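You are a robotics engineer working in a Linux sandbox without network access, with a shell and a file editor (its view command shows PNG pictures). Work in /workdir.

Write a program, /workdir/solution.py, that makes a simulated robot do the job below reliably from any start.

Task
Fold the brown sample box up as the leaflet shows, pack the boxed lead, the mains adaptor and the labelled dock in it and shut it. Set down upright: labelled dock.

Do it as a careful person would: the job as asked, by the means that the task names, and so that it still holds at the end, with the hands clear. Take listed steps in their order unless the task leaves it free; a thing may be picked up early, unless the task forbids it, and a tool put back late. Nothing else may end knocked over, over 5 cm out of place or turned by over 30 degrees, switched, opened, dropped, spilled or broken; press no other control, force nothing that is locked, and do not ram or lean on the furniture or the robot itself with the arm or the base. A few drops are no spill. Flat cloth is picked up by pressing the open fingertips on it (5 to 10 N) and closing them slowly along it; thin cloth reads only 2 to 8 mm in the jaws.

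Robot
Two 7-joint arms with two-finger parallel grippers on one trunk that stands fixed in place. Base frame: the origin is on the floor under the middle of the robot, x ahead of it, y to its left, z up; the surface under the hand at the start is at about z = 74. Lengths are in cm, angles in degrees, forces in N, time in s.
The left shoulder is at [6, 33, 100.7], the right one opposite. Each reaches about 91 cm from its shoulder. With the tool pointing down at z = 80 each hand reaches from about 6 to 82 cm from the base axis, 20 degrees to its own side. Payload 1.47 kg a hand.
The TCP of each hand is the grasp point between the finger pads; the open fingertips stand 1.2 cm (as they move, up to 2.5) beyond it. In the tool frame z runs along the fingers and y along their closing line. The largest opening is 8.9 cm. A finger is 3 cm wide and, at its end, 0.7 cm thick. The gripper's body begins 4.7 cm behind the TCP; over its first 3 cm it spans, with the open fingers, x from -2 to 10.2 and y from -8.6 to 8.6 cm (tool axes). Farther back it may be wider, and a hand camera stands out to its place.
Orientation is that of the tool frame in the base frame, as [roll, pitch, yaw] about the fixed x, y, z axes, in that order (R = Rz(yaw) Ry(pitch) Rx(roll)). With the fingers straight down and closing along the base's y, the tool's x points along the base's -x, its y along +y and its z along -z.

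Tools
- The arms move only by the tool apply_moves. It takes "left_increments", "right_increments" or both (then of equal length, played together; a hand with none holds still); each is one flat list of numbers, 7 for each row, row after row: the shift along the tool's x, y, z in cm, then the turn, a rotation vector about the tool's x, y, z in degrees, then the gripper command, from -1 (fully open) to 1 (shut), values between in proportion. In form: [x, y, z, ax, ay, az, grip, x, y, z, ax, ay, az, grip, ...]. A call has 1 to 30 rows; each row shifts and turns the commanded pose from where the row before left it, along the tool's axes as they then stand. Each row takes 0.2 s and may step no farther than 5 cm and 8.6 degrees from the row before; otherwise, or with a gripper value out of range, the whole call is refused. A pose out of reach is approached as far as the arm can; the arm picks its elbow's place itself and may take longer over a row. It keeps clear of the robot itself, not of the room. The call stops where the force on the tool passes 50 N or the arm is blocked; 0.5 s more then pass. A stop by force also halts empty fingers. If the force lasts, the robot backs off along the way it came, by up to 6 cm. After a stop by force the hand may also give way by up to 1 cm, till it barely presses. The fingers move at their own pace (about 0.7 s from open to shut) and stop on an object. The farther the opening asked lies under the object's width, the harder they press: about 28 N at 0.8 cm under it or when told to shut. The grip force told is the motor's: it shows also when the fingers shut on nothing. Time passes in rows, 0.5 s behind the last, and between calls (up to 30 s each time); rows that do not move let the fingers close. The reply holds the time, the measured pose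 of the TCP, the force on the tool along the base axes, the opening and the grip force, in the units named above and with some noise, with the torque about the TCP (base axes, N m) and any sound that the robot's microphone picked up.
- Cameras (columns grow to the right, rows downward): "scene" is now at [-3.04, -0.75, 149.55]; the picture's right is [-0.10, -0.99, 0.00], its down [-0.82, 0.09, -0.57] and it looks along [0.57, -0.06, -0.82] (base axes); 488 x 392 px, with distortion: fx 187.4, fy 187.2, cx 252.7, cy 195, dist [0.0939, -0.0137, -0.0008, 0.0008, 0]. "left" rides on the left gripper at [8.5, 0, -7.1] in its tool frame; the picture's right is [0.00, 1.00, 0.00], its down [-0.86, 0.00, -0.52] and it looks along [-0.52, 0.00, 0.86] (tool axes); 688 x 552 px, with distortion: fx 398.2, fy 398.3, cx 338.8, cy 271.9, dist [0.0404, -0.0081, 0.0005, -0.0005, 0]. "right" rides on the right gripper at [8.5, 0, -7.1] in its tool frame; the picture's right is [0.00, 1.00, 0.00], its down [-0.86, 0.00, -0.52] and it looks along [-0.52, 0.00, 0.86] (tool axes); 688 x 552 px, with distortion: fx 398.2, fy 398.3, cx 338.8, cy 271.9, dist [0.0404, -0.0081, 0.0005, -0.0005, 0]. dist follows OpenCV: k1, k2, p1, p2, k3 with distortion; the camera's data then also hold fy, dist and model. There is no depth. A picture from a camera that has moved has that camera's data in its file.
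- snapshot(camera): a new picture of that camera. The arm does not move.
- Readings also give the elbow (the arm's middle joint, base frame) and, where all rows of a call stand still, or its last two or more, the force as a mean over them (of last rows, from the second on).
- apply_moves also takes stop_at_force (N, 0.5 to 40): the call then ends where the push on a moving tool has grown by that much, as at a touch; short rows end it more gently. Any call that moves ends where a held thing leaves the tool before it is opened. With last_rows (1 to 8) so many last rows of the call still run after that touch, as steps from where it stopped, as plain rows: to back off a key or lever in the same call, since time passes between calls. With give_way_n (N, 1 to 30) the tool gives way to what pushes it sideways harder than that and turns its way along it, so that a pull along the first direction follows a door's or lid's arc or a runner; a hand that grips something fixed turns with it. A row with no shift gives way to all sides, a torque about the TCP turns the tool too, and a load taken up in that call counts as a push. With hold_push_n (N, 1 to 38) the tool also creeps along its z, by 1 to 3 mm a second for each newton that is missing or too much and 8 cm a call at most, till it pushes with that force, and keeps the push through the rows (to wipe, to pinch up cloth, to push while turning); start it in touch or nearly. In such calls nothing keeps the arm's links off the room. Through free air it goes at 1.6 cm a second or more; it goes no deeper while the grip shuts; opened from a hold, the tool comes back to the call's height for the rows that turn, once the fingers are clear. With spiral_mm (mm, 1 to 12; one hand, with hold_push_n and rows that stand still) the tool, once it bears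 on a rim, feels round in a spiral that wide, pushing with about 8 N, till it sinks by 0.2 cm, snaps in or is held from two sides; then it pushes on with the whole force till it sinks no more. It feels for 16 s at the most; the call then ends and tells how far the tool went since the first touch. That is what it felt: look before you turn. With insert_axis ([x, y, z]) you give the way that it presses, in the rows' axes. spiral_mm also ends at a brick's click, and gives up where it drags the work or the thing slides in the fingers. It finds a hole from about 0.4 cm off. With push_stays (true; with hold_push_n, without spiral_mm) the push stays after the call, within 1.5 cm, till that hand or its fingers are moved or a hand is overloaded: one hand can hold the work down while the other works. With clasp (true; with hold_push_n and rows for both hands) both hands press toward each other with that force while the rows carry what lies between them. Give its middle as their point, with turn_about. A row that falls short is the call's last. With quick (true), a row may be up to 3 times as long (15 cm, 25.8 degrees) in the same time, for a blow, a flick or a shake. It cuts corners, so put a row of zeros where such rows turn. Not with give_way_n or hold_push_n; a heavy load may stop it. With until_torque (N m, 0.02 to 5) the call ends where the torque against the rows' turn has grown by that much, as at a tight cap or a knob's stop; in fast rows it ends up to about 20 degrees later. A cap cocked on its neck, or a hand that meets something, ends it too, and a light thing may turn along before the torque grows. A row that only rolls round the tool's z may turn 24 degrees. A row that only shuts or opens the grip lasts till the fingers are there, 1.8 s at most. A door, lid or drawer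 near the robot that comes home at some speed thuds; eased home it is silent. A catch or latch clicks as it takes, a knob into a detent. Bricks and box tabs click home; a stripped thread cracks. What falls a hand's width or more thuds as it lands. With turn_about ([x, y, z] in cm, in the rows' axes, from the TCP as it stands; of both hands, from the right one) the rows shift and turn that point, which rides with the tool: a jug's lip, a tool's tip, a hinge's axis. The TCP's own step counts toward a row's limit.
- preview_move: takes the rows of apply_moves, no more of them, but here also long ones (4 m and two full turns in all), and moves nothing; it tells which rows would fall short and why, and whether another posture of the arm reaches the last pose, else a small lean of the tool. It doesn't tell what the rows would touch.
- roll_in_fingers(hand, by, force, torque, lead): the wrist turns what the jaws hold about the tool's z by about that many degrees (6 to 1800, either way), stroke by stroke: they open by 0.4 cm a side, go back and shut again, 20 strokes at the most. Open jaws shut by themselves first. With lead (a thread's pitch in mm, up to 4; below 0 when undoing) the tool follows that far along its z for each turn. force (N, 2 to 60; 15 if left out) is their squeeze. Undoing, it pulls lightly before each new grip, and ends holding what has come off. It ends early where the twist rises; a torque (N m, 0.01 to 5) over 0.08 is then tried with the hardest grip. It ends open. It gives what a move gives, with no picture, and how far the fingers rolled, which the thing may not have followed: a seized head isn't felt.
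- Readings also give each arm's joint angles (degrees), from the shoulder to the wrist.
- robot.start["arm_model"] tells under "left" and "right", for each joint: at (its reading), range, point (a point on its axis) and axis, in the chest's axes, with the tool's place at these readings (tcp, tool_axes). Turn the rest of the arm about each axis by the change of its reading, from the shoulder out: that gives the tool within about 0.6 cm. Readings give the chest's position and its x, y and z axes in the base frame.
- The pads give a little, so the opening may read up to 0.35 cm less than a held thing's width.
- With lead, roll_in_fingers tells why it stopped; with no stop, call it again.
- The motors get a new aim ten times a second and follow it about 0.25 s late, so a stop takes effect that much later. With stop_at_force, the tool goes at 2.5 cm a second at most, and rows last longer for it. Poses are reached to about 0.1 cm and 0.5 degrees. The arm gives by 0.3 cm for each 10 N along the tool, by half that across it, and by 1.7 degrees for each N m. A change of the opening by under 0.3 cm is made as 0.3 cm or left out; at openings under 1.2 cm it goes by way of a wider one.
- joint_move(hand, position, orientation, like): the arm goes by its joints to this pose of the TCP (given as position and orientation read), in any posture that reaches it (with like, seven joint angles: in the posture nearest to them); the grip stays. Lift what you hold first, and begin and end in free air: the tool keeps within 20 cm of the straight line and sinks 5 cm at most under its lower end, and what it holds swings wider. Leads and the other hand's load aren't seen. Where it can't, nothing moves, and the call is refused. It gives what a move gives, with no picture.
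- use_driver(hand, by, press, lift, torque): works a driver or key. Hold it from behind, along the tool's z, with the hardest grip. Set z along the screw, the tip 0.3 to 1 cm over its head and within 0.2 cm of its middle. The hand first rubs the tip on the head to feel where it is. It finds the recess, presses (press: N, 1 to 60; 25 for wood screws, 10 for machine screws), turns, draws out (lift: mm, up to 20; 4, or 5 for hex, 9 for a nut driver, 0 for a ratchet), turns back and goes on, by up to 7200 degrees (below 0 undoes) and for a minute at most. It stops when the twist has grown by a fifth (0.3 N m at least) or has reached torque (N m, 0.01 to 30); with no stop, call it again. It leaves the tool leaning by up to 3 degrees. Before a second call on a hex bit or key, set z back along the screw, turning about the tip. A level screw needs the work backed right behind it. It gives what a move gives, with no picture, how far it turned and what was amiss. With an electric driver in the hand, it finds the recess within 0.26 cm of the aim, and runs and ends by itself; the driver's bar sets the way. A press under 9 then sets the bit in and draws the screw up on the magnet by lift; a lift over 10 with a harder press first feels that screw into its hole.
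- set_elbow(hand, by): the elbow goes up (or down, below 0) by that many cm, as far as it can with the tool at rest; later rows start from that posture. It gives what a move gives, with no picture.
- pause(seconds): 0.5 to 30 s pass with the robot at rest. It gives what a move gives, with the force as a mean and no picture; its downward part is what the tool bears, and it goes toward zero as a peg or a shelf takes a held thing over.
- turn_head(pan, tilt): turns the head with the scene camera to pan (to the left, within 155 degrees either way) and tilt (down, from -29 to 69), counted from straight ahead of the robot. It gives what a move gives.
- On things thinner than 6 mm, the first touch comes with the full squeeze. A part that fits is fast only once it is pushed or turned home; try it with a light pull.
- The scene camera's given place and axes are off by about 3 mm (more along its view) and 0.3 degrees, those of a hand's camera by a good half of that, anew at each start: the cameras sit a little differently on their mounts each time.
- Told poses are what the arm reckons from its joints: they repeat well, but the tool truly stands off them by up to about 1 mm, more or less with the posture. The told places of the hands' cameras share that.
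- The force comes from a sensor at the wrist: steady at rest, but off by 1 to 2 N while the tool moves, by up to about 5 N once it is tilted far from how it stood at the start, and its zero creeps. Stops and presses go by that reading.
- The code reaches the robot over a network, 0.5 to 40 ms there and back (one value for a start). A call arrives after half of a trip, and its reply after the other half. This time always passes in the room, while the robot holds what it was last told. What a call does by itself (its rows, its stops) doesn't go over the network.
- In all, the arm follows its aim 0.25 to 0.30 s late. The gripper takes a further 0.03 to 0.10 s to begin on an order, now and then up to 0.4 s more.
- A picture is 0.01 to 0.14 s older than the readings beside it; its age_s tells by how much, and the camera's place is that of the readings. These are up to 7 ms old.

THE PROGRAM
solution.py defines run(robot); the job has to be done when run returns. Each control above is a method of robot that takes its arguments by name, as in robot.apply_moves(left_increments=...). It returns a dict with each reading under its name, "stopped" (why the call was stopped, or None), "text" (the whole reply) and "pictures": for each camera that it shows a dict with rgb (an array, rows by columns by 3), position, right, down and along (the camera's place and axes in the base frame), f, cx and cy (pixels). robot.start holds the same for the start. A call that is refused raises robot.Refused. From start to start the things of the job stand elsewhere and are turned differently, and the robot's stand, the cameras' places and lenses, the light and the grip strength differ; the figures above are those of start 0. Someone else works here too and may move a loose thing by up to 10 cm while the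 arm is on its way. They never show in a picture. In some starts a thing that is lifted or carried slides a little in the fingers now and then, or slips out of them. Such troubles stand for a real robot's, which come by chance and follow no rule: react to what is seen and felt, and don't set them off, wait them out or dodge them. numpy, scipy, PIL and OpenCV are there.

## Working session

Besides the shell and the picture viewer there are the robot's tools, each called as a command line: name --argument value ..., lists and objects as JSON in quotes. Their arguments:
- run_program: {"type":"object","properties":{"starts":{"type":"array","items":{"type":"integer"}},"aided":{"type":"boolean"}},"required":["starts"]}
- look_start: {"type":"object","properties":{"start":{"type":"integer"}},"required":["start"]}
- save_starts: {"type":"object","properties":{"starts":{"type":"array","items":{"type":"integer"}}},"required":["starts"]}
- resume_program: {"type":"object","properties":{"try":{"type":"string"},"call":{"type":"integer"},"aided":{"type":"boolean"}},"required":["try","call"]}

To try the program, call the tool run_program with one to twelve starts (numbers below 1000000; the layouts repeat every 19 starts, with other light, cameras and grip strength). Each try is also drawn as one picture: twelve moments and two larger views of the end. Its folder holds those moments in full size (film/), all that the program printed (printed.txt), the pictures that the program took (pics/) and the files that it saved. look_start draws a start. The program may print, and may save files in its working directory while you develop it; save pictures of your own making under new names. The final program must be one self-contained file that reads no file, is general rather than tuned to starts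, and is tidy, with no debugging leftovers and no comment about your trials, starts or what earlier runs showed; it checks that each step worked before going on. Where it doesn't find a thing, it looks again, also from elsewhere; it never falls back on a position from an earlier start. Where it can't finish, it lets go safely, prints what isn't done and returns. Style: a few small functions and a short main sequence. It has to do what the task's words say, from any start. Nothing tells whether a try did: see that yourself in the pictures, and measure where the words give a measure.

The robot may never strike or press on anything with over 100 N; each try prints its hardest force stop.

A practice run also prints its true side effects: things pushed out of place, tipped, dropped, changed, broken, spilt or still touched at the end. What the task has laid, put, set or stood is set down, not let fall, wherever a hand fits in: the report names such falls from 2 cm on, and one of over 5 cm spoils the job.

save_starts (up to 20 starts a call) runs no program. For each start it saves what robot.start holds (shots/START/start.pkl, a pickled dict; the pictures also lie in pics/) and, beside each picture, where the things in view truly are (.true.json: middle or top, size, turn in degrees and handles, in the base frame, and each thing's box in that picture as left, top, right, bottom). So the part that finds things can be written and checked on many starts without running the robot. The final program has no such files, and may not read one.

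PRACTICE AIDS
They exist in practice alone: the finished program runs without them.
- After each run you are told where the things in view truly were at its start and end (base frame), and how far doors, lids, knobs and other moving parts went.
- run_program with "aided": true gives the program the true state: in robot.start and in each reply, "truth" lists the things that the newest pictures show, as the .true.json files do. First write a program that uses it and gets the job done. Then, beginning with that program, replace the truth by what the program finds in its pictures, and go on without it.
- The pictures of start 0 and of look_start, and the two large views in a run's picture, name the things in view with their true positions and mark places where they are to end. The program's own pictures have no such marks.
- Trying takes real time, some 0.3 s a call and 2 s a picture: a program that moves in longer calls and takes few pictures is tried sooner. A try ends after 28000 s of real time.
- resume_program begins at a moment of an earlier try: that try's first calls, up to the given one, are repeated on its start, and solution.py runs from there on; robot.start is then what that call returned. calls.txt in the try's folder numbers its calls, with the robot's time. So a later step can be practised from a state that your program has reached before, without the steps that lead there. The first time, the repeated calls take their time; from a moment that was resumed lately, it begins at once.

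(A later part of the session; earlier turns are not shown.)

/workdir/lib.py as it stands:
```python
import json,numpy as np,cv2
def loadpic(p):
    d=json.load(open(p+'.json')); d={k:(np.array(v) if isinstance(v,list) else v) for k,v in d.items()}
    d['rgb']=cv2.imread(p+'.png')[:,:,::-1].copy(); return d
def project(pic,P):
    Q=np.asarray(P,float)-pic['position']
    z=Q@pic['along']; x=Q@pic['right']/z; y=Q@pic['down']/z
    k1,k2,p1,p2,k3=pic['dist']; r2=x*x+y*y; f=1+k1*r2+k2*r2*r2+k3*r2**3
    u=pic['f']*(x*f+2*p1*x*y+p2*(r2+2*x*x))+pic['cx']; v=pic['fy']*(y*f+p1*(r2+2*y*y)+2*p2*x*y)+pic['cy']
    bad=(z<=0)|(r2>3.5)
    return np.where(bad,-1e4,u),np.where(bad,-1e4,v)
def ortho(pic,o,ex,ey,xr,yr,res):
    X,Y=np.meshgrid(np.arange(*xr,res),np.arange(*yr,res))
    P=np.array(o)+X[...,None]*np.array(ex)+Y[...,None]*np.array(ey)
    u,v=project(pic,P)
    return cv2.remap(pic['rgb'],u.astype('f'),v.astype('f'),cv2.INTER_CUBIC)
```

```bash
cd /workdir && cat src/e_steps.py src/f_pack.py; cat dry.py
```

```text
# ---------------------------------------------------------------- folding

def find_box(job):
    """Find the blank, lay it along the table's edge and learn from it how the cameras sit."""
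    def action(_):
        job.slide_to("near")
        views = [job.view("scene")]
        for hand, u in zip(PARK, (2, -22) if job.state["yaw"] > 0 else (-14, 14)):
            views += [job.above(hand, u, camera) for camera in (X, job.far * Y, -X)]
            job.park(hand)
        job.check(*views, free={(camera, i): error for camera in MOUNT_ERROR for i, error in enumerate(MOUNT_ERROR[camera])})
        return True
    job.survey()
    job.insist(action)


def bend(job, name, panel, prepare, top, wanted, along=()):
    """Prise a flat panel up and fold it, farther each time, till it rests at the wanted angle."""
    def action(attempt):
        prepare()
        job.look(panel.hand, panel.crease[0])
        if job.state[name] < 10:
            panel.prise()
        panel.fold(top + min(2 * max(wanted + 2 - job.state[name], 0), 8) * (job.state[name] > 45))
        job.look(panel.hand, panel.crease[0])
        return job.state[name] >= wanted - 2 * attempt
    job.shapes = [{name: angle, **{other: -15 * (angle > 70) for other in along}} for angle in (0, 20, 40, 55, 70, 80, 90)]
    job.insist(action, 4)


def fold_sides(job):
    end = job.end("left")
    for s, station in ((-job.far, "near"), (job.far, "work")):
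        def prepare():
            job.slide_to(station)
            job.hold("right", -5 * end, 26)
        panel = Panel(job, "left", (3 * end, 11.15 * s), s * Y, 6.35)
        bend(job, ("side", s), panel, prepare, 160, 85, [("ear", e, s) for e in (1, -1)])


def fold_ear(job, e, s):
    """Take an ear between the fingers from above and swing it in."""
    def fork(angle, height, opening):
        up = np.array([0, *(cs(job.state["side", s]) * (s, 1))])
        outward = rot(up, -e * s * angle) @ (e * X)
        camera = -s * job.far * outward
        return job.pose((8.32 * e, 11.15 * s, HALF) + 4 * outward + height * up, np.c_[camera, np.cross(camera, up), -up], opening)

    def action(_):
        job.slide_to("work")
        job.hold("right", -28 if job.state["yaw"] > 0 else 20, 15, -6 * s)
        job.look("left", 6 * e)
        angle = min(job.state["ear", e, s], 60)
        job.travel("left", fork(angle, 9, 5.5))
        if job.move("left", fork(angle, 3.5, 5.5), step=0.5, stop_at_force=8):
            raise Trouble("the fingers missed the ear")
        job.move("left", fork(angle, 3.5, 0.6), settle=4)
        job.move("left", *[fork(a, 3.5, 0.6) for a in np.linspace(angle, 145, 22)], settle=2)
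        job.call("pause", seconds=6)
        job.move("left", *[fork(a, 3.5, 0.6) for a in np.linspace(145, 83, 9)], fork(83, 3.5, 2), fork(83, 11, 2), step=2)
        job.look("left", 6 * e)
        return job.state["ear", e, s] > 60
    job.shapes = [{("ear", e, s): angle} for angle in (83, 25, 10, -5, -20, -35)]
    job.insist(action)


def fold_ears(job):
    for e in (job.end("left"), job.end("right")):
        for s in (1, -1):
            fold_ear(job, e, s)


def roll_inner_wall(job, hand):
    """With one finger outside the front wall, roll the inner wall down with the other and press its tabs home."""
    def outside(angle):
        return job.finger(*((8.65, HALF) + 5.1 * cs(angle) + HALF * cs(angle - 90)), 30, 8.8, 4.4)

    def rolled(angle):
        (u, z), lean = (7.9, 6.5) + 4 * cs(angle) + HALF * cs(angle - 90), (260 - angle) / 4
        opening = (8.9 - u) / cs(lean)[0]
        return job.finger(8.9, z - opening * cs(lean)[1], lean, opening, opening / 2)

    def slanted(z, opening):
        return job.pose((8.3, 2 * job.far, z), rot(X, 30 * job.far) @ down(job.far * Y), opening)

    start = min(job.state["front"], 60) - 12
    job.travel(hand, backed(outside(start), 9))
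    job.move(hand, outside(start), step=1.5)
    job.move(hand, *map(outside, np.linspace(start, 88, 12)), job.finger(8.95, 5.1, 30, 5.8, 2.9), step=0.5, settle=3)
    job.move(hand, *map(rolled, range(180, 261, 5)), step=0.2, turn=2, settle=1)
    job.move(hand, moved(slanted(2.6, 1.9), job.axis(-0.4 * X)), step=0.5, turn=4, settle=1)
    job.move(hand, slanted(2.4, 1.0), settle=3)
    zero, z, push = job.force(hand), 1.9, 0
    while z > -1.5 and push < 43 and "click" not in job.heard:
        z -= 0.3 if push < 30 else 0.2
        job.move(hand, slanted(z, 1.0 if push < 22 else 0.3), step=0.15, settle=2)
        push = np.linalg.norm(job.force(hand) - zero)
    job.move(hand, slanted(2.2, 0.3), settle=1)
    job.move(hand, slanted(2.2, 3.5), settle=3)


def seat_wall_top(job):
    job.pin(job.hand(1), job.finger(7.9, 7.3), 30)
    job.rise(job.hand(1))


def fold_front(job):
    hand = job.hand(1)
    panel = Panel(job, hand, (8.65, 0), X, 12.95)

    def prepare():
        job.slide_to("work")
        job.hold(job.hand(-1), -4, 24)
        job.look(hand, 14)

    def raise_wall(_):
        prepare()
        if job.state["front"] < 5:
            panel.prise()
        panel.sweep(80)
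        circle = [job.finger(*((8.6, 6.6) + 5 * cs(angle))) for angle in range(90, 219, 8)]
        job.move(hand, *circle, step=0.4, settle=2)
        job.move(hand, *circle[::-2], job.finger(14, 13), step=1.5)
        job.look(hand, 14)
        return job.state["front"] > 35 and job.state["top"] + job.state["inner"] > 55

    def roll(attempt):
        if attempt:
            prepare()
        if job.state["inner"] < 85:
            roll_inner_wall(job, hand)
            job.look(hand, 8)
        return job.state["front"] > 80

    stages = ((0, 0, 0), (10, 5, 0), (45, 8, 4), (52, 31, 55), (52, 37, 70), (90, 80, 100))
    job.shapes = [dict(zip(("front", "top", "inner"), angles)) for angles in stages]
    job.insist(raise_wall)
    job.insist(roll, 4)
    seat_wall_top(job)
    job.state.update(front=90, top=90, inner=90)


def fold_back(job):
    """Tip the box back by its front wall, so that the table bends the back wall up."""
    def action(_):
        job.take_front_wall()
        grip, hinge = job.aim["left"], job.point((-8.65, 0, HALF))
        tipped = [moved(grip, turn=rot(job.axis(Y), -angle), pivot=hinge) for angle in range(0, 81, 5)]
        job.move("left", *tipped, step=1.5)
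        job.call("pause", seconds=4)
        job.move("left", *tipped[::-1], step=1.5, settle=1)
        job.grip("left", 3)
        job.survey()
        return job.state["back"] > 6
    job.shapes = []
    job.postures = [{"base": tipped * angle, "back": angle} for tipped in (0, 1) for angle in (0.1, 6, 12, 18, 25, 33)]
    job.insist(action)


def bend_lid(job):
    """Bend the flap and the wings while the front hand pins the lid."""
    def pin(station, u, lean):
        job.carry_to(station)
        job.pin(job.hand(1), job.finger(u, 0.8, lean), 25)

    hand = job.hand(-1)
    bend(job, "flap", Panel(job, hand, (-31.26, 0), -X, 5.44), lambda: pin("lid", -23, 40), 102, 52)
    for s, station in ((-job.far, "lid"), (job.far, "pack")):
        bend(job, ("wing", s), Panel(job, hand, (-25.2, 10.7 * s), s * Y, 5.6), lambda: pin(station, -17.5, 25), 158, 87)


# ---------------------------------------------------------------- packing

def sight(job, item, pose):
    """Look for an item from a pose of the right hand; if it shows, note where it lies."""
    job.travel("right", pose)
    found = {**job.state, **item}
    seen = fit_item(job.view("right"), found) > 0.55
    item.update({key: found[key] for key in ("x", "y", "yaw") if seen})
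    return seen


def grasp_pose(item, height):
    camera = np.r_[cs((item["yaw"] + 110) % 180 - 110), 0]
    opening = item["size"][0][1] + 2.2
    return np.array([item["x"], item["y"], TABLE + height + reach(opening)]), down(camera), opening


def locate(job, item):
    """Search the tray, the box and the table between them, and end over the item with the jaws square to it."""
    box = job.point((0, 0, 0))[:2]
    for x, y in (job.tray, (job.tray + box) / 2, box - (0, 8), job.tray + (10, 0), job.tray - (10, 0)):
        if sight(job, item, (np.array([x, y, TABLE + 28]), rot(Y, -20) @ down(X), OPEN)):
            for _ in range(3):
                place = np.array([item["x"], item["y"]])
                if not sight(job, item, grasp_pose(item, 16)):
                    break
                if np.linalg.norm(place - (item["x"], item["y"])) < 1.5:
                    return
    raise Trouble("it is not to be seen")


def pick(job, item):
    width = item["size"][0][1]
    job.move("right", grasp_pose(item, 8))
    if job.move("right", grasp_pose(item, 0.9), step=0.5, stop_at_force=5):
        raise Trouble("the fingers came down on something")
    job.grip("right", width - 0.5)
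    if abs(job.reading["right_opening"] - width) > 0.8 or job.reading["right_finger_force"] < 6:
        raise Trouble("the fingers missed it")


def set_down(job, goal):
    """Lower what the right hand holds till it stands, and let go."""
    if not job.move("right", moved(goal, 1.2 * Z), step=0.5, stop_at_force=4, carrying=True):
        job.move("right", moved(goal, -0.6 * Z), step=0.12, stop_at_force=3, carrying=True)
    job.grip("right", job.reading["right_opening"] + 1.4)


def pack_item(job, colour, size, place):
    item = {"colour": colour, "size": size, "x": job.tray[0], "y": job.tray[1], "yaw": 0.0}

    def action(_):
        locate(job, item)
        pick(job, item)
        start = job.aim["right"]
        goal = lambda: job.pose((place[0], job.far * place[1], 0.8), down(job.end("left") * X), start[2])
        lift = (max(solid[..., 2].max() for solid in box_solids(job.state)) - TABLE + 1.5) * Z
        halfway = ((start[0] + goal()[0]) / 2 + lift, down(np.r_[cs(45), 0]), start[2])
        job.move("right", moved(start, lift), halfway, moved(goal(), lift), step=2, turn=6, settle=1, carrying=True)
        job.fits(job.view("scene"))
        job.move("right", moved(goal(), lift), carrying=True)
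        set_down(job, goal())
        if not sight(job, item, moved(job.aim["right"], 16 * Z)):
            return False
        return np.linalg.norm(goal()[0][:2] - (item["x"], item["y"])) < 2
    job.insist(action, 4)


def pack(job):
    job.shapes = []
    job.survey()
    job.carry_to("pack")
    for name, item in ITEMS.items():
        print("Packing the", name)
        pack_item(job, *item)


# ---------------------------------------------------------------- shutting

def raise_lid(job):
    """Swing the lid up by its near wing, so that it comes to rest high enough for a finger to get under it."""
    hand, s = job.hand(-1), -job.far
    job.park(job.hand(1))
    job.look(hand, -22)
    flat = job.pose((-22.4, s * (10.7 + 3.4 * cs(job.state["wing", s])[0]), 3.6), rot(Y, -45) @ down(X))
    at = lambda angle, opening: opened(moved(flat, turn=rot(job.axis(Y), angle), pivot=job.point((-8.65, 0, HALF))), opening)
    rest = job.state["back"]
    job.travel(hand, backed(at(rest, 4), 8))
    if job.move(hand, at(rest, 4), step=0.5, stop_at_force=8):
        raise Trouble("the fingers missed the wing")
    job.grip(hand, 0)
    job.move(hand, *[at(angle, 0) for angle in np.linspace(rest, 82, 16)], step=1.5)
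    job.call("pause", seconds=3)
    job.move(hand, *[at(angle, 0) for angle in np.linspace(82, 32, 11)], step=1.5)
    job.grip(hand, 3)
    job.move(hand, backed(job.aim[hand], 14))


def close_lid(job):
    """The back hand turns the lid over; the front hand keeps the box from sliding and tucks the flap in."""
    front, back = job.hand(1), job.hand(-1)

    def ahead(u, z):
        return job.pose((u, 0, z), rot(Y, 30) @ down(X), 7, (-1.6, 0, 0))

    def behind(wall, lid, along, lean=55):
        point = (-8.65, HALF) + 6.3 * cs(180 - wall) + along * cs(180 - wall - lid) + HALF * cs(270 - wall - lid)
        return job.finger(*point, -lean, forward=0.6)

    def on_flap(lid, flap, along):
        return ahead(*((-8.65, 6.45) + 16.31 * cs(90 - lid) + along * cs(90 - lid - flap) + HALF * cs(180 - lid - flap)))

    job.travel(front, ahead(13, 5.3))
    job.move(front, ahead(8.9, 5.3), step=1)
    job.travel(back, job.finger(-35, 9, -47, forward=0.6))
    job.move(back, job.finger(-34, 2.7, -47, forward=0.6), job.finger(-29, 2.7, -47, forward=0.6), step=1.5)
    job.move(back, *[behind(wall, 0, 14, 47) for wall in np.linspace(15, 55, 6)],
             *[behind(wall, 0, along) for wall, along in np.linspace((55, 14), (90, 6), 7)], step=1.2, settle=1)
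    job.move(back, *[behind(91, lid, 6 + max(lid - 36, 0) / 10) for lid in range(5, 56, 5)], step=0.4, settle=1)
    job.move(front, ahead(12.5, 5.5), ahead(12.5, 15.5), on_flap(60, 35, 4.3), step=2, settle=1)
    tuck = ((60, 58, 4.3), (61, 70, 4.1), (62, 82, 3.9), (63, 94, 3.7), (65, 105, 3.5), (70, 105, 3.3), (75, 105, 3.1))
    job.play([{front: on_flap(*stage), back: behind(91, stage[0] - 3, 2 + stage[0] / 10)} for stage in tuck], step=0.25, settle=2)
    job.move(front, ahead(12, 9), ahead(12, 5.3), ahead(9, 5.3), step=1.5)
    if job.move(back, *[behind(91, lid, 9.5 + (lid - 72) / 4.5, 55 - (lid - 72) / 1.2) for lid in (78, 83, 87, 89)], step=0.3, stop_at_force=14):
        raise Trouble("the lid catches on something")
    job.move(back, job.aim[back], settle=15, hold_push_n=12, insert_axis=(-job.aim[back][1][2]).tolist())
    job.rise(back)
    job.move(front, ahead(14, 6))
    job.park(back)


def shut(job):
    def action(_):
        if job.state["back"] < 18:
            raise_lid(job)
        job.look(job.hand(1), 5)
        if job.state["back"] < 12:
            return False
        close_lid(job)
        job.look(job.hand(1), 5)
        return job.state["lid"] > 84
    job.postures = [{"base": 0, "back": back, "lid": lid, "flap": 87 if lid > 80 else 60} for back, lid in
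                    ((90, 91), (90, 75), (88, 58), (75, 45), (60, 30), (45, 20), (33, 0), (25, 0), (18, 0), (12, 0), (5, 0))]
    job.insist(action, 4)
    seat_wall_top(job)
    job.survey()
    if job.state["lid"] < 80:
        raise Trouble("the lid has sprung open")


STEPS = {"finding the blank": find_box, "folding the sides": fold_sides, "folding the ears": fold_ears,
         "folding the front wall": fold_front, "folding the back wall": fold_back,
         "bending the flap and the wings": bend_lid, "packing": pack, "shutting the lid": shut}


def run(robot):
    job, left_to_do = Job(robot), list(STEPS)
    try:
        for name, step in STEPS.items():
            step(job)
            left_to_do.remove(name)
        print("The box is folded, packed and shut.")
    except Trouble as trouble:
        print(f"Not done: {', '.join(left_to_do)} ({trouble}).")
        with contextlib.suppress(Trouble):
            job.park("left", "right")
"""kinematic dry run of the real program on all layouts: reach + code errors"""
import sys,glob,json,pickle
exec(''.join(open(f).read() for f in sorted(glob.glob('src/*.py'))))
Rot=Rotation
def unit(v): v=np.array(v,float); return v/np.linalg.norm(v)
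exec(open('kin.py').read())
np.set_printoptions(precision=1,suppress=True,linewidth=200)
EDGE=dict(zip(range(19),[30,25,25,30,20,20,19,30,20,19,40,40,24,20,30,30,29,25,20]))
YT=dict(zip(range(19),[-18,-17,-22,-27,-19,-16,-12,-13,-22,-8,-16,-17,-16,-15,-11,-13,-14,-24,-15]))
class Fake:
    class Refused(Exception): pass
    def __init__(s,i):
        s.start=pickle.load(open(f'shots/{i}/start.pkl','rb')); s.K={h:Kin(s.start,h) for h in PARK}; s.t=0; s.bad={}; s.calls=0; s.pics=0
        s.q={h:np.radians(s.start[h+'_joint angles']) for h in PARK}; s.w={h:OPEN for h in PARK}
        s.P={h:(np.array(s.start[h+'_position']),Rot.from_euler('xyz',s.start[h+'_orientation'],degrees=True).as_matrix()) for h in PARK}
    def reply(s,dt=0):
        s.t+=dt; s.calls+=1; r={'stopped':None,'text':''}
        for h in PARK: r.update({h+'_position':s.P[h][0],h+'_orientation':Rot.from_matrix(s.P[h][1]).as_euler('xyz',degrees=True),h+'_force':[0,0,0],h+'_opening':max(s.w[h],0.9 if s.w[h]>0.2 else 0),h+'_finger_force':20})
        return r
    def note(s,h,e):
        if e>0.3:
            f=sys._getframe(); n=[]
            while f: n.append(f"{f.f_code.co_name}"); f=f.f_back
            k=h[0]+':'+'<'.join(x for x in n[3:] if x not in('play','move','insist','action','run','<module>','<lambda>'))
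            if e>s.bad.get(k,(0,))[0]: s.bad[k]=(round(e,1),s.P[h][0].round(0),np.degrees(s.q[h]).round(0))
    def apply_moves(s,**k):
        for h in PARK:
            if h+'_increments' not in k: continue
            rows=np.reshape(k[h+'_increments'],(-1,7)); assert len(rows)<=30
            for j,r in enumerate(rows):
                assert np.linalg.norm(r[:3])<=5 and np.linalg.norm(r[3:6])<=8.6,r
                p,R=s.P[h]; s.P[h]=(p+R@r[:3],R@Rot.from_rotvec(r[3:6],degrees=True).as_matrix()); s.w[h]=(1-r[6])*OPEN/2
                if j%4==3 or j==len(rows)-1:
                    s.q[h],e=s.K[h].ik(*s.P[h],s.q[h],pull=0.05,n=12); s.note(h,e)
        return s.reply(0.2*len(rows)+0.5)
    def joint_move(s,hand,position,orientation,like):
        s.P[hand]=(np.array(position,float),Rot.from_euler('xyz',orientation,degrees=True).as_matrix()); s.q[hand],e=s.K[hand].ik(*s.P[hand],np.radians(like))
        if VERB: print(hand,np.degrees(s.q[hand]),e)
        return s.reply(3)
    def pause(s,seconds): return s.reply(seconds)
    def turn_head(s,**k): return s.reply(0.5)
VERB=0
def view(s,c): s.robot.pics+=1
Job.view=view
def fits(s,*v,free=()): return True
Job.fits=fits
def survey(s):
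    s.park('left','right'); s.robot.pics+=1
    if s.edge is None:
        B=T['brown sample box']; s.state.update(x=B['centre'][0],y=B['centre'][1],yaw=wrap(B['yaw']-90)); s.edge,s.tray,s.tray_end=EDGE[I],np.array(T['mains adaptor']['centre'][:2]),YT[I]
Job.survey=survey
def after(obj,name,fn):
    f=getattr(obj,name) if obj else globals()[name]
    def g(*a,**k): r=f(*a,**k); fn(*a); return r
    g.__code__=g.__code__.replace(co_name='<lambda>')
    setattr(obj,name,g) if obj else globals().__setitem__(name,g)
after(Panel,'fold',lambda p,top:p.job.state.update({k:(58 if k=='flap' else 90) for k in list(p.job.shapes[0])[:1]}))
def bumped(j,h,*p):
    if j.shapes and len(j.shapes[0])==1 and list(j.shapes[0])[0][0]=='ear' and abs(p[-1][2]-2)<.01: j.state.update(j.shapes[0])
after(Job,'move',bumped)
after(Panel,'sweep',lambda p,top:top==80 and p.job.state.update(front=52,top=31,inner=55))
after(None,'roll_inner_wall',lambda j,h:j.state.update(front=90,top=80,inner=100))
after(Job,'take_front_wall',lambda j:j.state.update(back=10))
after(None,'raise_lid',lambda j:j.state.update(back=28))
after(None,'close_lid',lambda j:j.state.update(back=90,lid=91))
def fit_item(v,it):
    k=[k for k in ITEMS if ITEMS[k][0]==it['colour']][0]; p=R_.P['right'][0]; t=T[k]
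    if p[1]>YT[I]+5: it.update(x=p[0],y=p[1])
    else: it.update(x=t['centre'][0],y=t['centre'][1],yaw=t['yaw']+90*(k=='labelled dock'))
    return 1
for I in map(int,sys.argv[1:]):
    T={t['name']:t for f in('scene','right') for t in json.load(open(f'shots/{I}/pics/000_{f}.true.json'))['things']}
    R_=Fake(I); out=[]; _print=print; print=lambda *a:out.append(a); run(R_); print=_print
    print(I,'t=%d calls=%d pics=%d'%(R_.t,R_.calls,R_.pics),[o for o in out if o[0]!='Packing the'])
    for k,v in R_.bad.items(): print('    ',k,*v)
```

```bash
cd /workdir && (python3 dry.py 0 1 2 3 4 5 6 7 8 9 > /tmp/d1.txt 2>&1 & python3 dry.py 10 11 12 13 14 15 16 17 18 > /tmp/d2.txt 2>&1; wait); cat /tmp/d1.txt /tmp/d2.txt | cut -c1-170
```

```text
0 t=1033 calls=413 pics=81 [('The box is folded, packed and shut.',)]
1 t=972 calls=390 pics=77 [('The box is folded, packed and shut.',)]
     l:prise<bend<fold_sides 1.0 [26. 28. 77.] [  9. -26.   9. 181.  10.  24. 104.]
     l:travel<sweep<fold<bend<fold_sides 0.7 [26. 28. 78.] [  8. -31.  10. 181.  11.  29.  98.]
2 t=978 calls=390 pics=77 [('The box is folded, packed and shut.',)]
     l:prise<bend<fold_sides 1.0 [26. 28. 77.] [  9. -26.   9. 181.  10.  24. 104.]
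     l:travel<sweep<fold<bend<fold_sides 0.7 [26. 28. 78.] [  8. -31.  10. 181.  11.  29.  98.]
3 t=1037 calls=413 pics=81 [('The box is folded, packed and shut.',)]
4 t=972 calls=390 pics=77 [('The box is folded, packed and shut.',)]
     l:prise<bend<fold_sides 3.3 [25. 28. 77.] [ 10. -30.  11. 181.  12.  26. 103.]
     l:travel<sweep<fold<bend<fold_sides 3.0 [25. 28. 78.] [  9. -35.  11. 181.  12.  31.  98.]
5 t=970 calls=390 pics=77 [('The box is folded, packed and shut.',)]
     l:prise<bend<fold_sides 3.2 [25. 28. 77.] [ 10. -30.  11. 181.  12.  26. 103.]
     l:travel<sweep<fold<bend<fold_sides 2.9 [25. 28. 78.] [  9. -35.  11. 181.  12.  31.  98.]
6 t=976 calls=393 pics=77 [('The box is folded, packed and shut.',)]
     l:prise<bend<bend_lid 1.9 [26. 31. 77.] [  1. -27.   8. 181.   8.  25.  95.]
     l:travel<sweep<fold<bend<bend_lid 1.5 [26. 31. 78.] [  0. -32.   9. 181.  10.  30.  89.]
7 t=1031 calls=413 pics=81 [('The box is folded, packed and shut.',)]
8 t=975 calls=390 pics=77 [('The box is folded, packed and shut.',)]
     l:prise<bend<fold_sides 3.3 [25. 28. 77.] [ 10. -30.  11. 181.  12.  26. 103.]
     l:travel<sweep<fold<bend<fold_sides 3.0 [25. 28. 78.] [  9. -35.  11. 181.  12.  31.  98.]
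9 t=973 calls=392 pics=77 [('The box is folded, packed and shut.',)]
     l:prise<bend<bend_lid 1.8 [26. 35. 77.] [ -9. -27.   6. 181.   6.  25.  85.]
     l:travel<sweep<fold<bend<bend_lid 1.4 [26. 35. 78.] [-10. -32.   8. 181.   8.  29.  79.]
10 t=1041 calls=415 pics=81 [('The box is folded, packed and shut.',)]
11 t=1046 calls=414 pics=81 [('The box is folded, packed and shut.',)]
     r:rise<travel<sight<pack_item<pack 43.3 [43. 19. 87.] [ 55. 109.   0.  -3.  -0. 138. -36.]
     r:travel<sight<pack_item<pack 35.7 [43. 19. 93.] [ 54.  99.   0.  -3.  -0. 136. -36.]
     r:travel<sight<locate<pack_item<pack 56.4 [ 65. -30. 102.] [  4. 100.  -0.  -3.  -3. 156.   0.]
     r:pick<pack_item<pack 53.3 [ 65. -30.  80.] [  3. 118.   1.  -3.  -1. 149.   2.]
     r:grip<pick<pack_item<pack 50.8 [ 65. -30.  77.] [  3. 118.   1.  -3.  -1. 146.   2.]
     r:pack_item<pack 51.0 [ 58. -12.  88.] [ 23. 112.   0.  -3.   0. 156.  -7.]
     r:set_down<pack_item<pack 50.4 [43. 19. 77.] [ 55. 118.   0.  -3.  -0. 139. -36.]
     r:grip<set_down<pack_item<pack 49.9 [43. 19. 77.] [ 55. 118.   0.  -3.  -0. 138. -36.]
     r:travel<above<look<raise_lid<shut 43.3 [ 47.   0. 100.] [ 38.  96.  -1.  -3.   4. 160. 131.]
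     r:travel<raise_lid<shut 74.4 [ 36.  -6. 100.] [ 45. 118.  22.  -3.  20. 178. -32.]
     r:raise_lid<shut 69.9 [36. -4. 87.] [ 50. 118.  28.  -3.  27. 171. -37.]
     r:grip<raise_lid<shut 68.2 [36. -1. 82.] [ 52. 118.  23.  -3.  26. 166. -36.]
12 t=977 calls=390 pics=77 [('The box is folded, packed and shut.',)]
     l:prise<bend<fold_sides 3.3 [25. 28. 77.] [ 10. -30.  11. 181.  12.  26. 103.]
     l:travel<sweep<fold<bend<fold_sides 3.0 [25. 28. 78.] [  9. -35.  11. 181.  12.  31.  98.]
13 t=973 calls=390 pics=77 [('The box is folded, packed and shut.',)]
     l:prise<bend<fold_sides 3.3 [25. 28. 77.] [ 10. -30.  11. 181.  12.  26. 103.]
     l:travel<sweep<fold<bend<fold_sides 3.0 [25. 28. 78.] [  9. -35.  11. 181.  12.  31.  98.]
14 t=1034 calls=413 pics=81 [('The box is folded, packed and shut.',)]
     r:raise_lid<shut 65.2 [32.  1. 98.] [ 54. 114.   8.  -3.   6. 177. -34.]
     r:grip<raise_lid<shut 63.1 [32.  4. 87.] [ 56. 118.   8.  -3.   5. 170. -35.]
     r:travel<close_lid<shut 70.5 [ 43. -14. 100.] [ 38. 118.  43.  -3.  60. 168.  66.]
     r:close_lid<shut 71.9 [43. 10. 89.] [ 53. 118.  26.  -3.  50. 148.  74.]
     r:rise<close_lid<shut 72.0 [43. 26. 92.] [ 50. 118.   6.  -3.  36. 142.  81.]
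     r:travel<park<close_lid<shut 63.3 [ 43.  26. 102.] [ 48. 109.   5.  -3.  36. 138.  79.]
15 t=1033 calls=412 pics=81 [('The box is folded, packed and shut.',)]
16 t=975 calls=389 pics=77 [('The box is folded, packed and shut.',)]
17 t=977 calls=390 pics=77 [('The box is folded, packed and shut.',)]
     l:prise<bend<fold_sides 1.0 [26. 28. 77.] [  9. -26.   9. 181.   9.  24. 104.]
     l:travel<sweep<fold<bend<fold_sides 0.7 [26. 28. 78.] [  8. -31.  10. 181.  11.  29.  98.]
18 t=937 calls=377 pics=76 [('The box is folded, packed and shut.',)]
     l:prise<bend<fold_sides 1.7 [25. 27. 77.] [ 11. -27.  10. 181.  10.  25. 104.]
     l:travel<sweep<fold<bend<fold_sides 1.4 [25. 27. 78.] [ 10. -32.  11. 181.  11.  30.  98.]
```

```bash
cd /workdir && cat devlib.py | head -80; cat vt.py; cat runs/040_start5/calls.txt | tail -3 | cut -c1-200; ls runs | tail -5; python3 -c "
import json
t=json.load(open('shots/5/pics/000_scene.true.json'))
for x in t['things']: print(x)
" | cut -c1-330
```

```text
import numpy as np, pickle
from scipy.spatial.transform import Rotation as Rot
np.set_printoptions(precision=2,suppress=True,linewidth=200)
def unit(v): v=np.array(v,float); return v/np.linalg.norm(v)
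def frame(z,x):
    z=unit(z);x=np.array(x,float);x=unit(x-z*(x@z)); return np.c_[x,np.cross(z,x),z]
def rot(axis,deg): return Rot.from_rotvec(unit(axis)*np.radians(deg)).as_matrix()
def rpy(R): return list(Rot.from_matrix(R).as_euler('xyz',degrees=True))
def reach(w): return np.sqrt(5.5**2-(3.5465-(8.89-w)/2)**2)-2.99
class Bot:
    def __init__(s,robot):
        s.robot=robot; s.r=robot.start; s.p={}; s.R={}; s.w={}
        for h in('left','right'): s.sync(h); s.w[h]=s.r[h+'_opening'] if s.r[h+'_opening']>0.5 else 0
        s.T={}; s.note(s.r); s.K={h:Kin(MODEL,h) for h in('left','right')}
    def note(s,r):
        s.r={**s.r,**r}
        for h in('left','right'):
            if h+'_force' in r and h+'_mean force' not in r: s.r.pop(h+'_mean force',None)
        for t in r.get('truth',[]) if isinstance(r.get('truth',[]),list) else r['truth']['things']: s.T[t['name'].replace('brown sample box ','')]=t
    def sync(s,h):
        s.p[h]=np.array(s.r[h+'_position']); s.R[h]=Rot.from_euler('xyz',s.r[h+'_orientation'],degrees=True).as_matrix()
    def jm(s,h,p,R,like=None):
        q,e=s.K[h].ik(np.array(p,float),R)
        if e>0.1: print('   ik error',h,p,e)
        kw={'like':[float(x) for x in np.degrees(q)]}
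        s.note(s.robot.joint_move(hand=h,position=list(map(float,p)),orientation=rpy(R),**kw)); s.p[h]=np.array(p,float); s.R[h]=R
    def rows(s,h,way,step,turn):
        p,R,w=s.p[h],s.R[h],s.w[h]; out=[]
        for q,Q,ww in way:
            q=np.array(q,float); rv=Rot.from_matrix(R.T@Q).as_rotvec()
            n=max(1,int(np.ceil(max(np.linalg.norm(q-p)/step,np.degrees(np.linalg.norm(rv))/turn)-1e-6)))
            for i in range(1,n+1): out.append((p+(q-p)*i/n,R@Rot.from_rotvec(rv*i/n).as_matrix(),w+(ww-w)*i/n))
            p,R,w=q,Q,ww
        return out
    def go(s,step=3,turn=8,settle=0,opts={},**ways):
        P={h:s.rows(h,w,step,turn) for h,w in ways.items()}
        n=max(map(len,P.values()))+settle
        for h in P: P[h]+= [P[h][-1]]*(n-len(P[h]))
        for i in range(0,n,30):
            kw={}
            for h in P:
                inc=[]
                for q,Q,w in P[h][i:i+30]:
                    inc+=[*(s.R[h].T@(q-s.p[h])),*Rot.from_matrix(s.R[h].T@Q).as_rotvec(degrees=True),float(np.clip(1-2*w/8.89,-1,1))]
                    s.p[h],s.R[h],s.w[h]=q,Q,w
                kw[h+'_increments']=[float(x) for x in inc]
            s.note(s.robot.apply_moves(**kw,**opts))
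            odd=[l for l in s.r['text'].split('\n') if not l.startswith(('t:','left_','right_','chest','head','stopped','STOPPED','stops so far')) and 'joints allow' not in l and 'as much as was asked' not in l]
            if odd: print('   !!',odd)
            if any('out of reach' in l for l in odd): raise RuntimeError('short')
            if s.r['stopped'] or 'hold_push_n' in opts:
                if s.r['stopped'] and 'as much as was asked' not in s.r['stopped']: print('   stopped:',s.r['stopped'])
                for h in P: s.sync(h)
                if s.r['stopped']: break
        return s.r
    def snap(s,c):
        s.note(s.robot.snapshot(camera=c)); return s.r['pictures'][c]
    def show(s,tag,h=None):
        t=s.r.get('truth',[]); t=t if isinstance(t,list) else t['things']
        a=' '.join(f"{''.join(w[0] for w in x['name'].split()[3:])}={x['now']:.0f}" for x in t if 'now' in x)
        b=[(x['centre'],x['yaw'],x['tilt']) for x in t if x['name']=='brown sample box']
        m='' if h is None else f"{h[0]} p={np.array(s.r[h+'_position'])} err={np.array(s.r[h+'_position'])-s.p[h]} F={np.array(s.r.get(h+'_mean force',s.r[h+'_force']))} w={s.r[h+'_opening']}"
        print(tag,m,a,b)
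    def boxframe(s):
        b=s.T['brown sample box']; a=np.radians(b['yaw']-90)
        return np.array([*b['centre'][:2],74.0]),np.array([[np.cos(a),-np.sin(a),0],[np.sin(a),np.cos(a),0],[0,0,1]])
MODEL={'arm_model': {'left': {'at': [26.5, 4.8, 10.92, 92.95, -0.91, 82.24, -142.4], 'range': [[-175.0, 175.0], [-116.0, 118.0], [-175.0, 175.0], [-3.0, 181.0], [-175.0, 175.0], [-95.0, 178.0], [-175.0, 175.0]], 'point': [[6.0, 33.0, 0.0], [6.0, 33.0, 0.0], [8.2, 31.9, 29.2], [12.35, 28.72, 28.77], [40.17, 7.52, 31.88], [40.17, 7.52, 31.88], [46.21, 2.88, 22.19]], 'axis': [[0.0, 0.0, -1.0], [0.4463, 0.8949, 0.0], [-0.075, 0.0374, -0.9965], [0.6071, 0.7944, -0.0159], [-0.7861, 0.6035, 0.1334], [0.6089, 0.7933, -0.0002], [-0.0011, 0.0011, 1.0]], 'slides': [False, False, False, False, False, False, False], 'tcp': [46.23, 2.87, 7.21], 'tool_axes': [[-1.0, -0.0016, -0.0011], [-0.0016, 1.0, -0.0011], [0.0011, -0.0011, -1.0]]}, 'right': {'at': [-88.81, -28.48, 65.4, 106.7, 25.71, 86.37, 151.94], 'range': [[-175.0, 175.0], [-116.0, 118.0], [-175.0, 175.0], [-3.0, 181.0], [-175.0, 175.0], [-95.0, 178.0], [-175.0, 175.0]], 'point': [[6.0, -33.0, 0.0], [6.0, -33.0, 0.0], [5.71, -19.03, 25.75], [10.52, -20.85, 26.8], [42.66, -34.16, 31.63], [42.66, -34.16, 31.63], [49.37, -37.75, 21.93]], 'axis': [[0.0, 0.0, 1.0], [0.9998, 0.0207, 0.0], [-0.0099, 0.4767, 0.879], [0.3997, 0.8076, -0.4335], [0.8808, -0.4694, -0.0624], [0.4703, 0.8825, -0.0007], [0.0005, -0.001, -1.0]], 'slides': [False, False, False, False, False, False, False], 'tcp': [49.38, -37.76, 6.95], 'tool_axes': [[-1.0, -0.0002, -0.0005], [-0.0002, 1.0, -0.001], [0.0005, -0.001, -1.0]]}}, 'chest position': [-0.0, 0.0, 100.71]}

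import glob,json,time
exec(open('src/a_geometry.py').read()); exec(open('src/b_vision.py').read())
from lib import loadpic
np.set_printoptions(precision=2,suppress=True,linewidth=200)
def V(f):
    f=f[:-4] if f.endswith('.png') else f
    return View(f.split('_')[-1],loadpic(f))
def overlay(v,st,crop=True,solids=None):
    im=np.clip(v.rgb*1.3,0,255).astype(np.uint8).copy()
    solids=solids or box_solids(st)
    idx,sh,px,n=outline_points(v,solids,st); off=edge_offsets(v,px,n,4)
    for p,o in zip(px,off): cv2.circle(im,tuple(np.round(p*16).astype(int)),20,(255,0,0) if np.isnan(o) else (0,255,0) if abs(o)<1.5 else (255,255,0),-1,shift=4)
    lo=np.maximum(px.min(0).astype(int)-30,0); hi=px.max(0).astype(int)+30
    if crop: im=im[lo[1]:hi[1],lo[0]:hi[0]]
    return im.transpose(1,0,2)[::-1,::-1]
def tile(ims,n,name='v.png',scale=1):
    H=max(i.shape[0] for i in ims); W=max(i.shape[1] for i in ims)
    ims=[np.pad(i,((0,H-i.shape[0]),(0,W-i.shape[1]),(0,0))) for i in ims]; ims+=[ims[0]*0]*(-len(ims)%n)
    im=np.vstack([np.hstack(ims[k:k+n]) for k in range(0,len(ims),n)])
    cv2.imwrite(name,cv2.resize(im,None,fx=scale,fy=scale,interpolation=cv2.INTER_AREA)[:,:,::-1])
POSE={'x':2,'y':2,'yaw':5}
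def mounts(*c): return {(k,i):MOUNT_ERROR[k][i] for k in c for i in range(6)}
269 699.4 s apply_moves
270 699.4 s snapshot
271 699.4 s snapshot
036_start5
037_start5
038_start5
039_start5
040_start5
{'name': 'brown sample box', 'centre': [42.7, 27.3, 74.1], 'size': [22.3, 17.3, 0.3], 'yaw': 170.0, 'tilt': 0, 'foot_top_z': [74.0, 74.3], 'box': [167, 173, 218, 218]}
{'name': 'boxed lead', 'centre': [48.0, -22.5, 75.4], 'size': [7.8, 4.6, 2.0], 'yaw': -30.0, 'tilt': 0, 'foot_top_z': [74.4, 76.4], 'box': [289, 175, 305, 191]}
{'name': 'brown sample box inside', 'top': [42.7, 27.1, 74.3], 'size': [19.6, 13.6], 'yaw': 170.0}
{'name': 'mains adaptor', 'centre': [43.7, -29.5, 75.7], 'size': [4.6, 3.8, 2.6], 'yaw': -35.0, 'tilt': 0, 'foot_top_z': [74.4, 77.0], 'box': [307, 184, 319, 196]}
{'name': 'labelled dock', 'centre': [39.2, -36.8, 76.8], 'size': [4.4, 6.6, 4.8], 'yaw': -28.0, 'tilt': 0, 'foot_top_z': [74.4, 79.2], 'box': [322, 189, 340, 205]}
{'name': 'brown sample box back wall', 'centre': [40.8, 15.6, 74.1], 'moves': 'turns', 'axis': [-0.99, 0.17, 0.0], 'pivot': [41.3, 18.7, 74.1], 'now': -0.0, 'shut_open': [90.0, 0.0], 'box': [205, 178, 230, 219]}
{'name': 'brown sample box left back ear', 'centre': [55.0, 13.8, 74.1], 'handles': [[53.4, 11.8, 74.1]], 'moves': 'turns', 'axis': [-0.99, 0.17, 0.0], 'pivot': [55.5, 16.7, 74.1], 'now': 0.0, 'shut_open': [90.0, 0.0], 'box': [218, 169, 231, 178]}
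{'name': 'brown sample box left side', 'centre': [56.8, 24.9, 74.1], 'moves': 'turns', 'axis': [-0.17, -0.99, 0.0], 'pivot': [53.7, 25.4, 74.1], 'now': 0.0, 'shut_open': [90.0, 0.0], 'box': [186, 164, 221, 178]}
{'name': 'yellow tray', 'centre': [43.7, -29.5, 74.6], 'size': [11.0, 27.0, 1.2], 'yaw': -32.0, 'tilt': 0, 'foot_top_z': [74.0, 75.2], 'box': [283, 171, 344, 213]}
{'name': 'brown sample box lid', 'centre': [38.9, 4.5, 74.1], 'moves': 'turns', 'axis': [-0.99, 0.17, 0.0], 'pivot': [40.2, 12.5, 74.1], 'now': 0.0, 'shut_open': [90.0, 0.0], 'box': [220, 180, 262, 224]}
{'name': 'brown sample box front wall', 'centre': [44.7, 38.9, 74.1], 'moves': 'turns', 'axis': [0.99, -0.17, 0.0], 'pivot': [44.2, 35.8, 74.1], 'now': -0.0, 'shut_open': [90.0, 0.0], 'box': [153, 171, 185, 212]}
{'name': 'brown sample box right back ear', 'centre': [26.8, 18.5, 74.1], 'handles': [[26.8, 16.2, 74.1]], 'moves': 'turns', 'axis': [-0.99, 0.17, 0.0], 'pivot': [27.2, 21.4, 74.1], 'now': 0.0, 'shut_open': [90.0, 0.0], 'box': [200, 218, 217, 232]}
{'name': 'brown sample box left lid wing', 'centre': [51.8, 1.9, 74.1], 'handles': [[53.8, 0.0, 74.1]], 'moves': 'turns', 'axis': [-0.17, -0.99, 0.0], 'pivot': [49.4, 2.7, 74.1], 'now': 0.0, 'shut_open': [90.0, 0.0], 'box': [232, 173, 260, 184]}
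{'name': 'brown sample box left front ear', 'centre': [58.7, 36.0, 74.1], 'handles': [[57.9, 38.4, 74.1]], 'moves': 'turns', 'axis': [0.99, -0.17, 0.0], 'pivot': [58.3, 33.1, 74.1], 'now': -0.0, 'shut_open': [90.0, 0.0], 'box': [174, 163, 190, 173]}
{'name': 'brown sample box right side', 'centre': [28.6, 29.6, 74.1], 'moves': 'turns', 'axis': [0.17, 0.99, 0.0], 'pivot': [31.7, 29.1, 74.1], 'now': 0.0, 'shut_open': [90.0, 0.0], 'box': [162, 212, 204, 231]}
{'name': 'brown sample box wall top', 'centre': [45.3, 42.4, 74.1], 'moves': 'turns', 'axis': [0.99, -0.17, 0.0], 'pivot': [45.2, 42.0, 74.1], 'now': -0.0, 'shut_open': [90.0, 0.0], 'box': [152, 171, 173, 210]}
```

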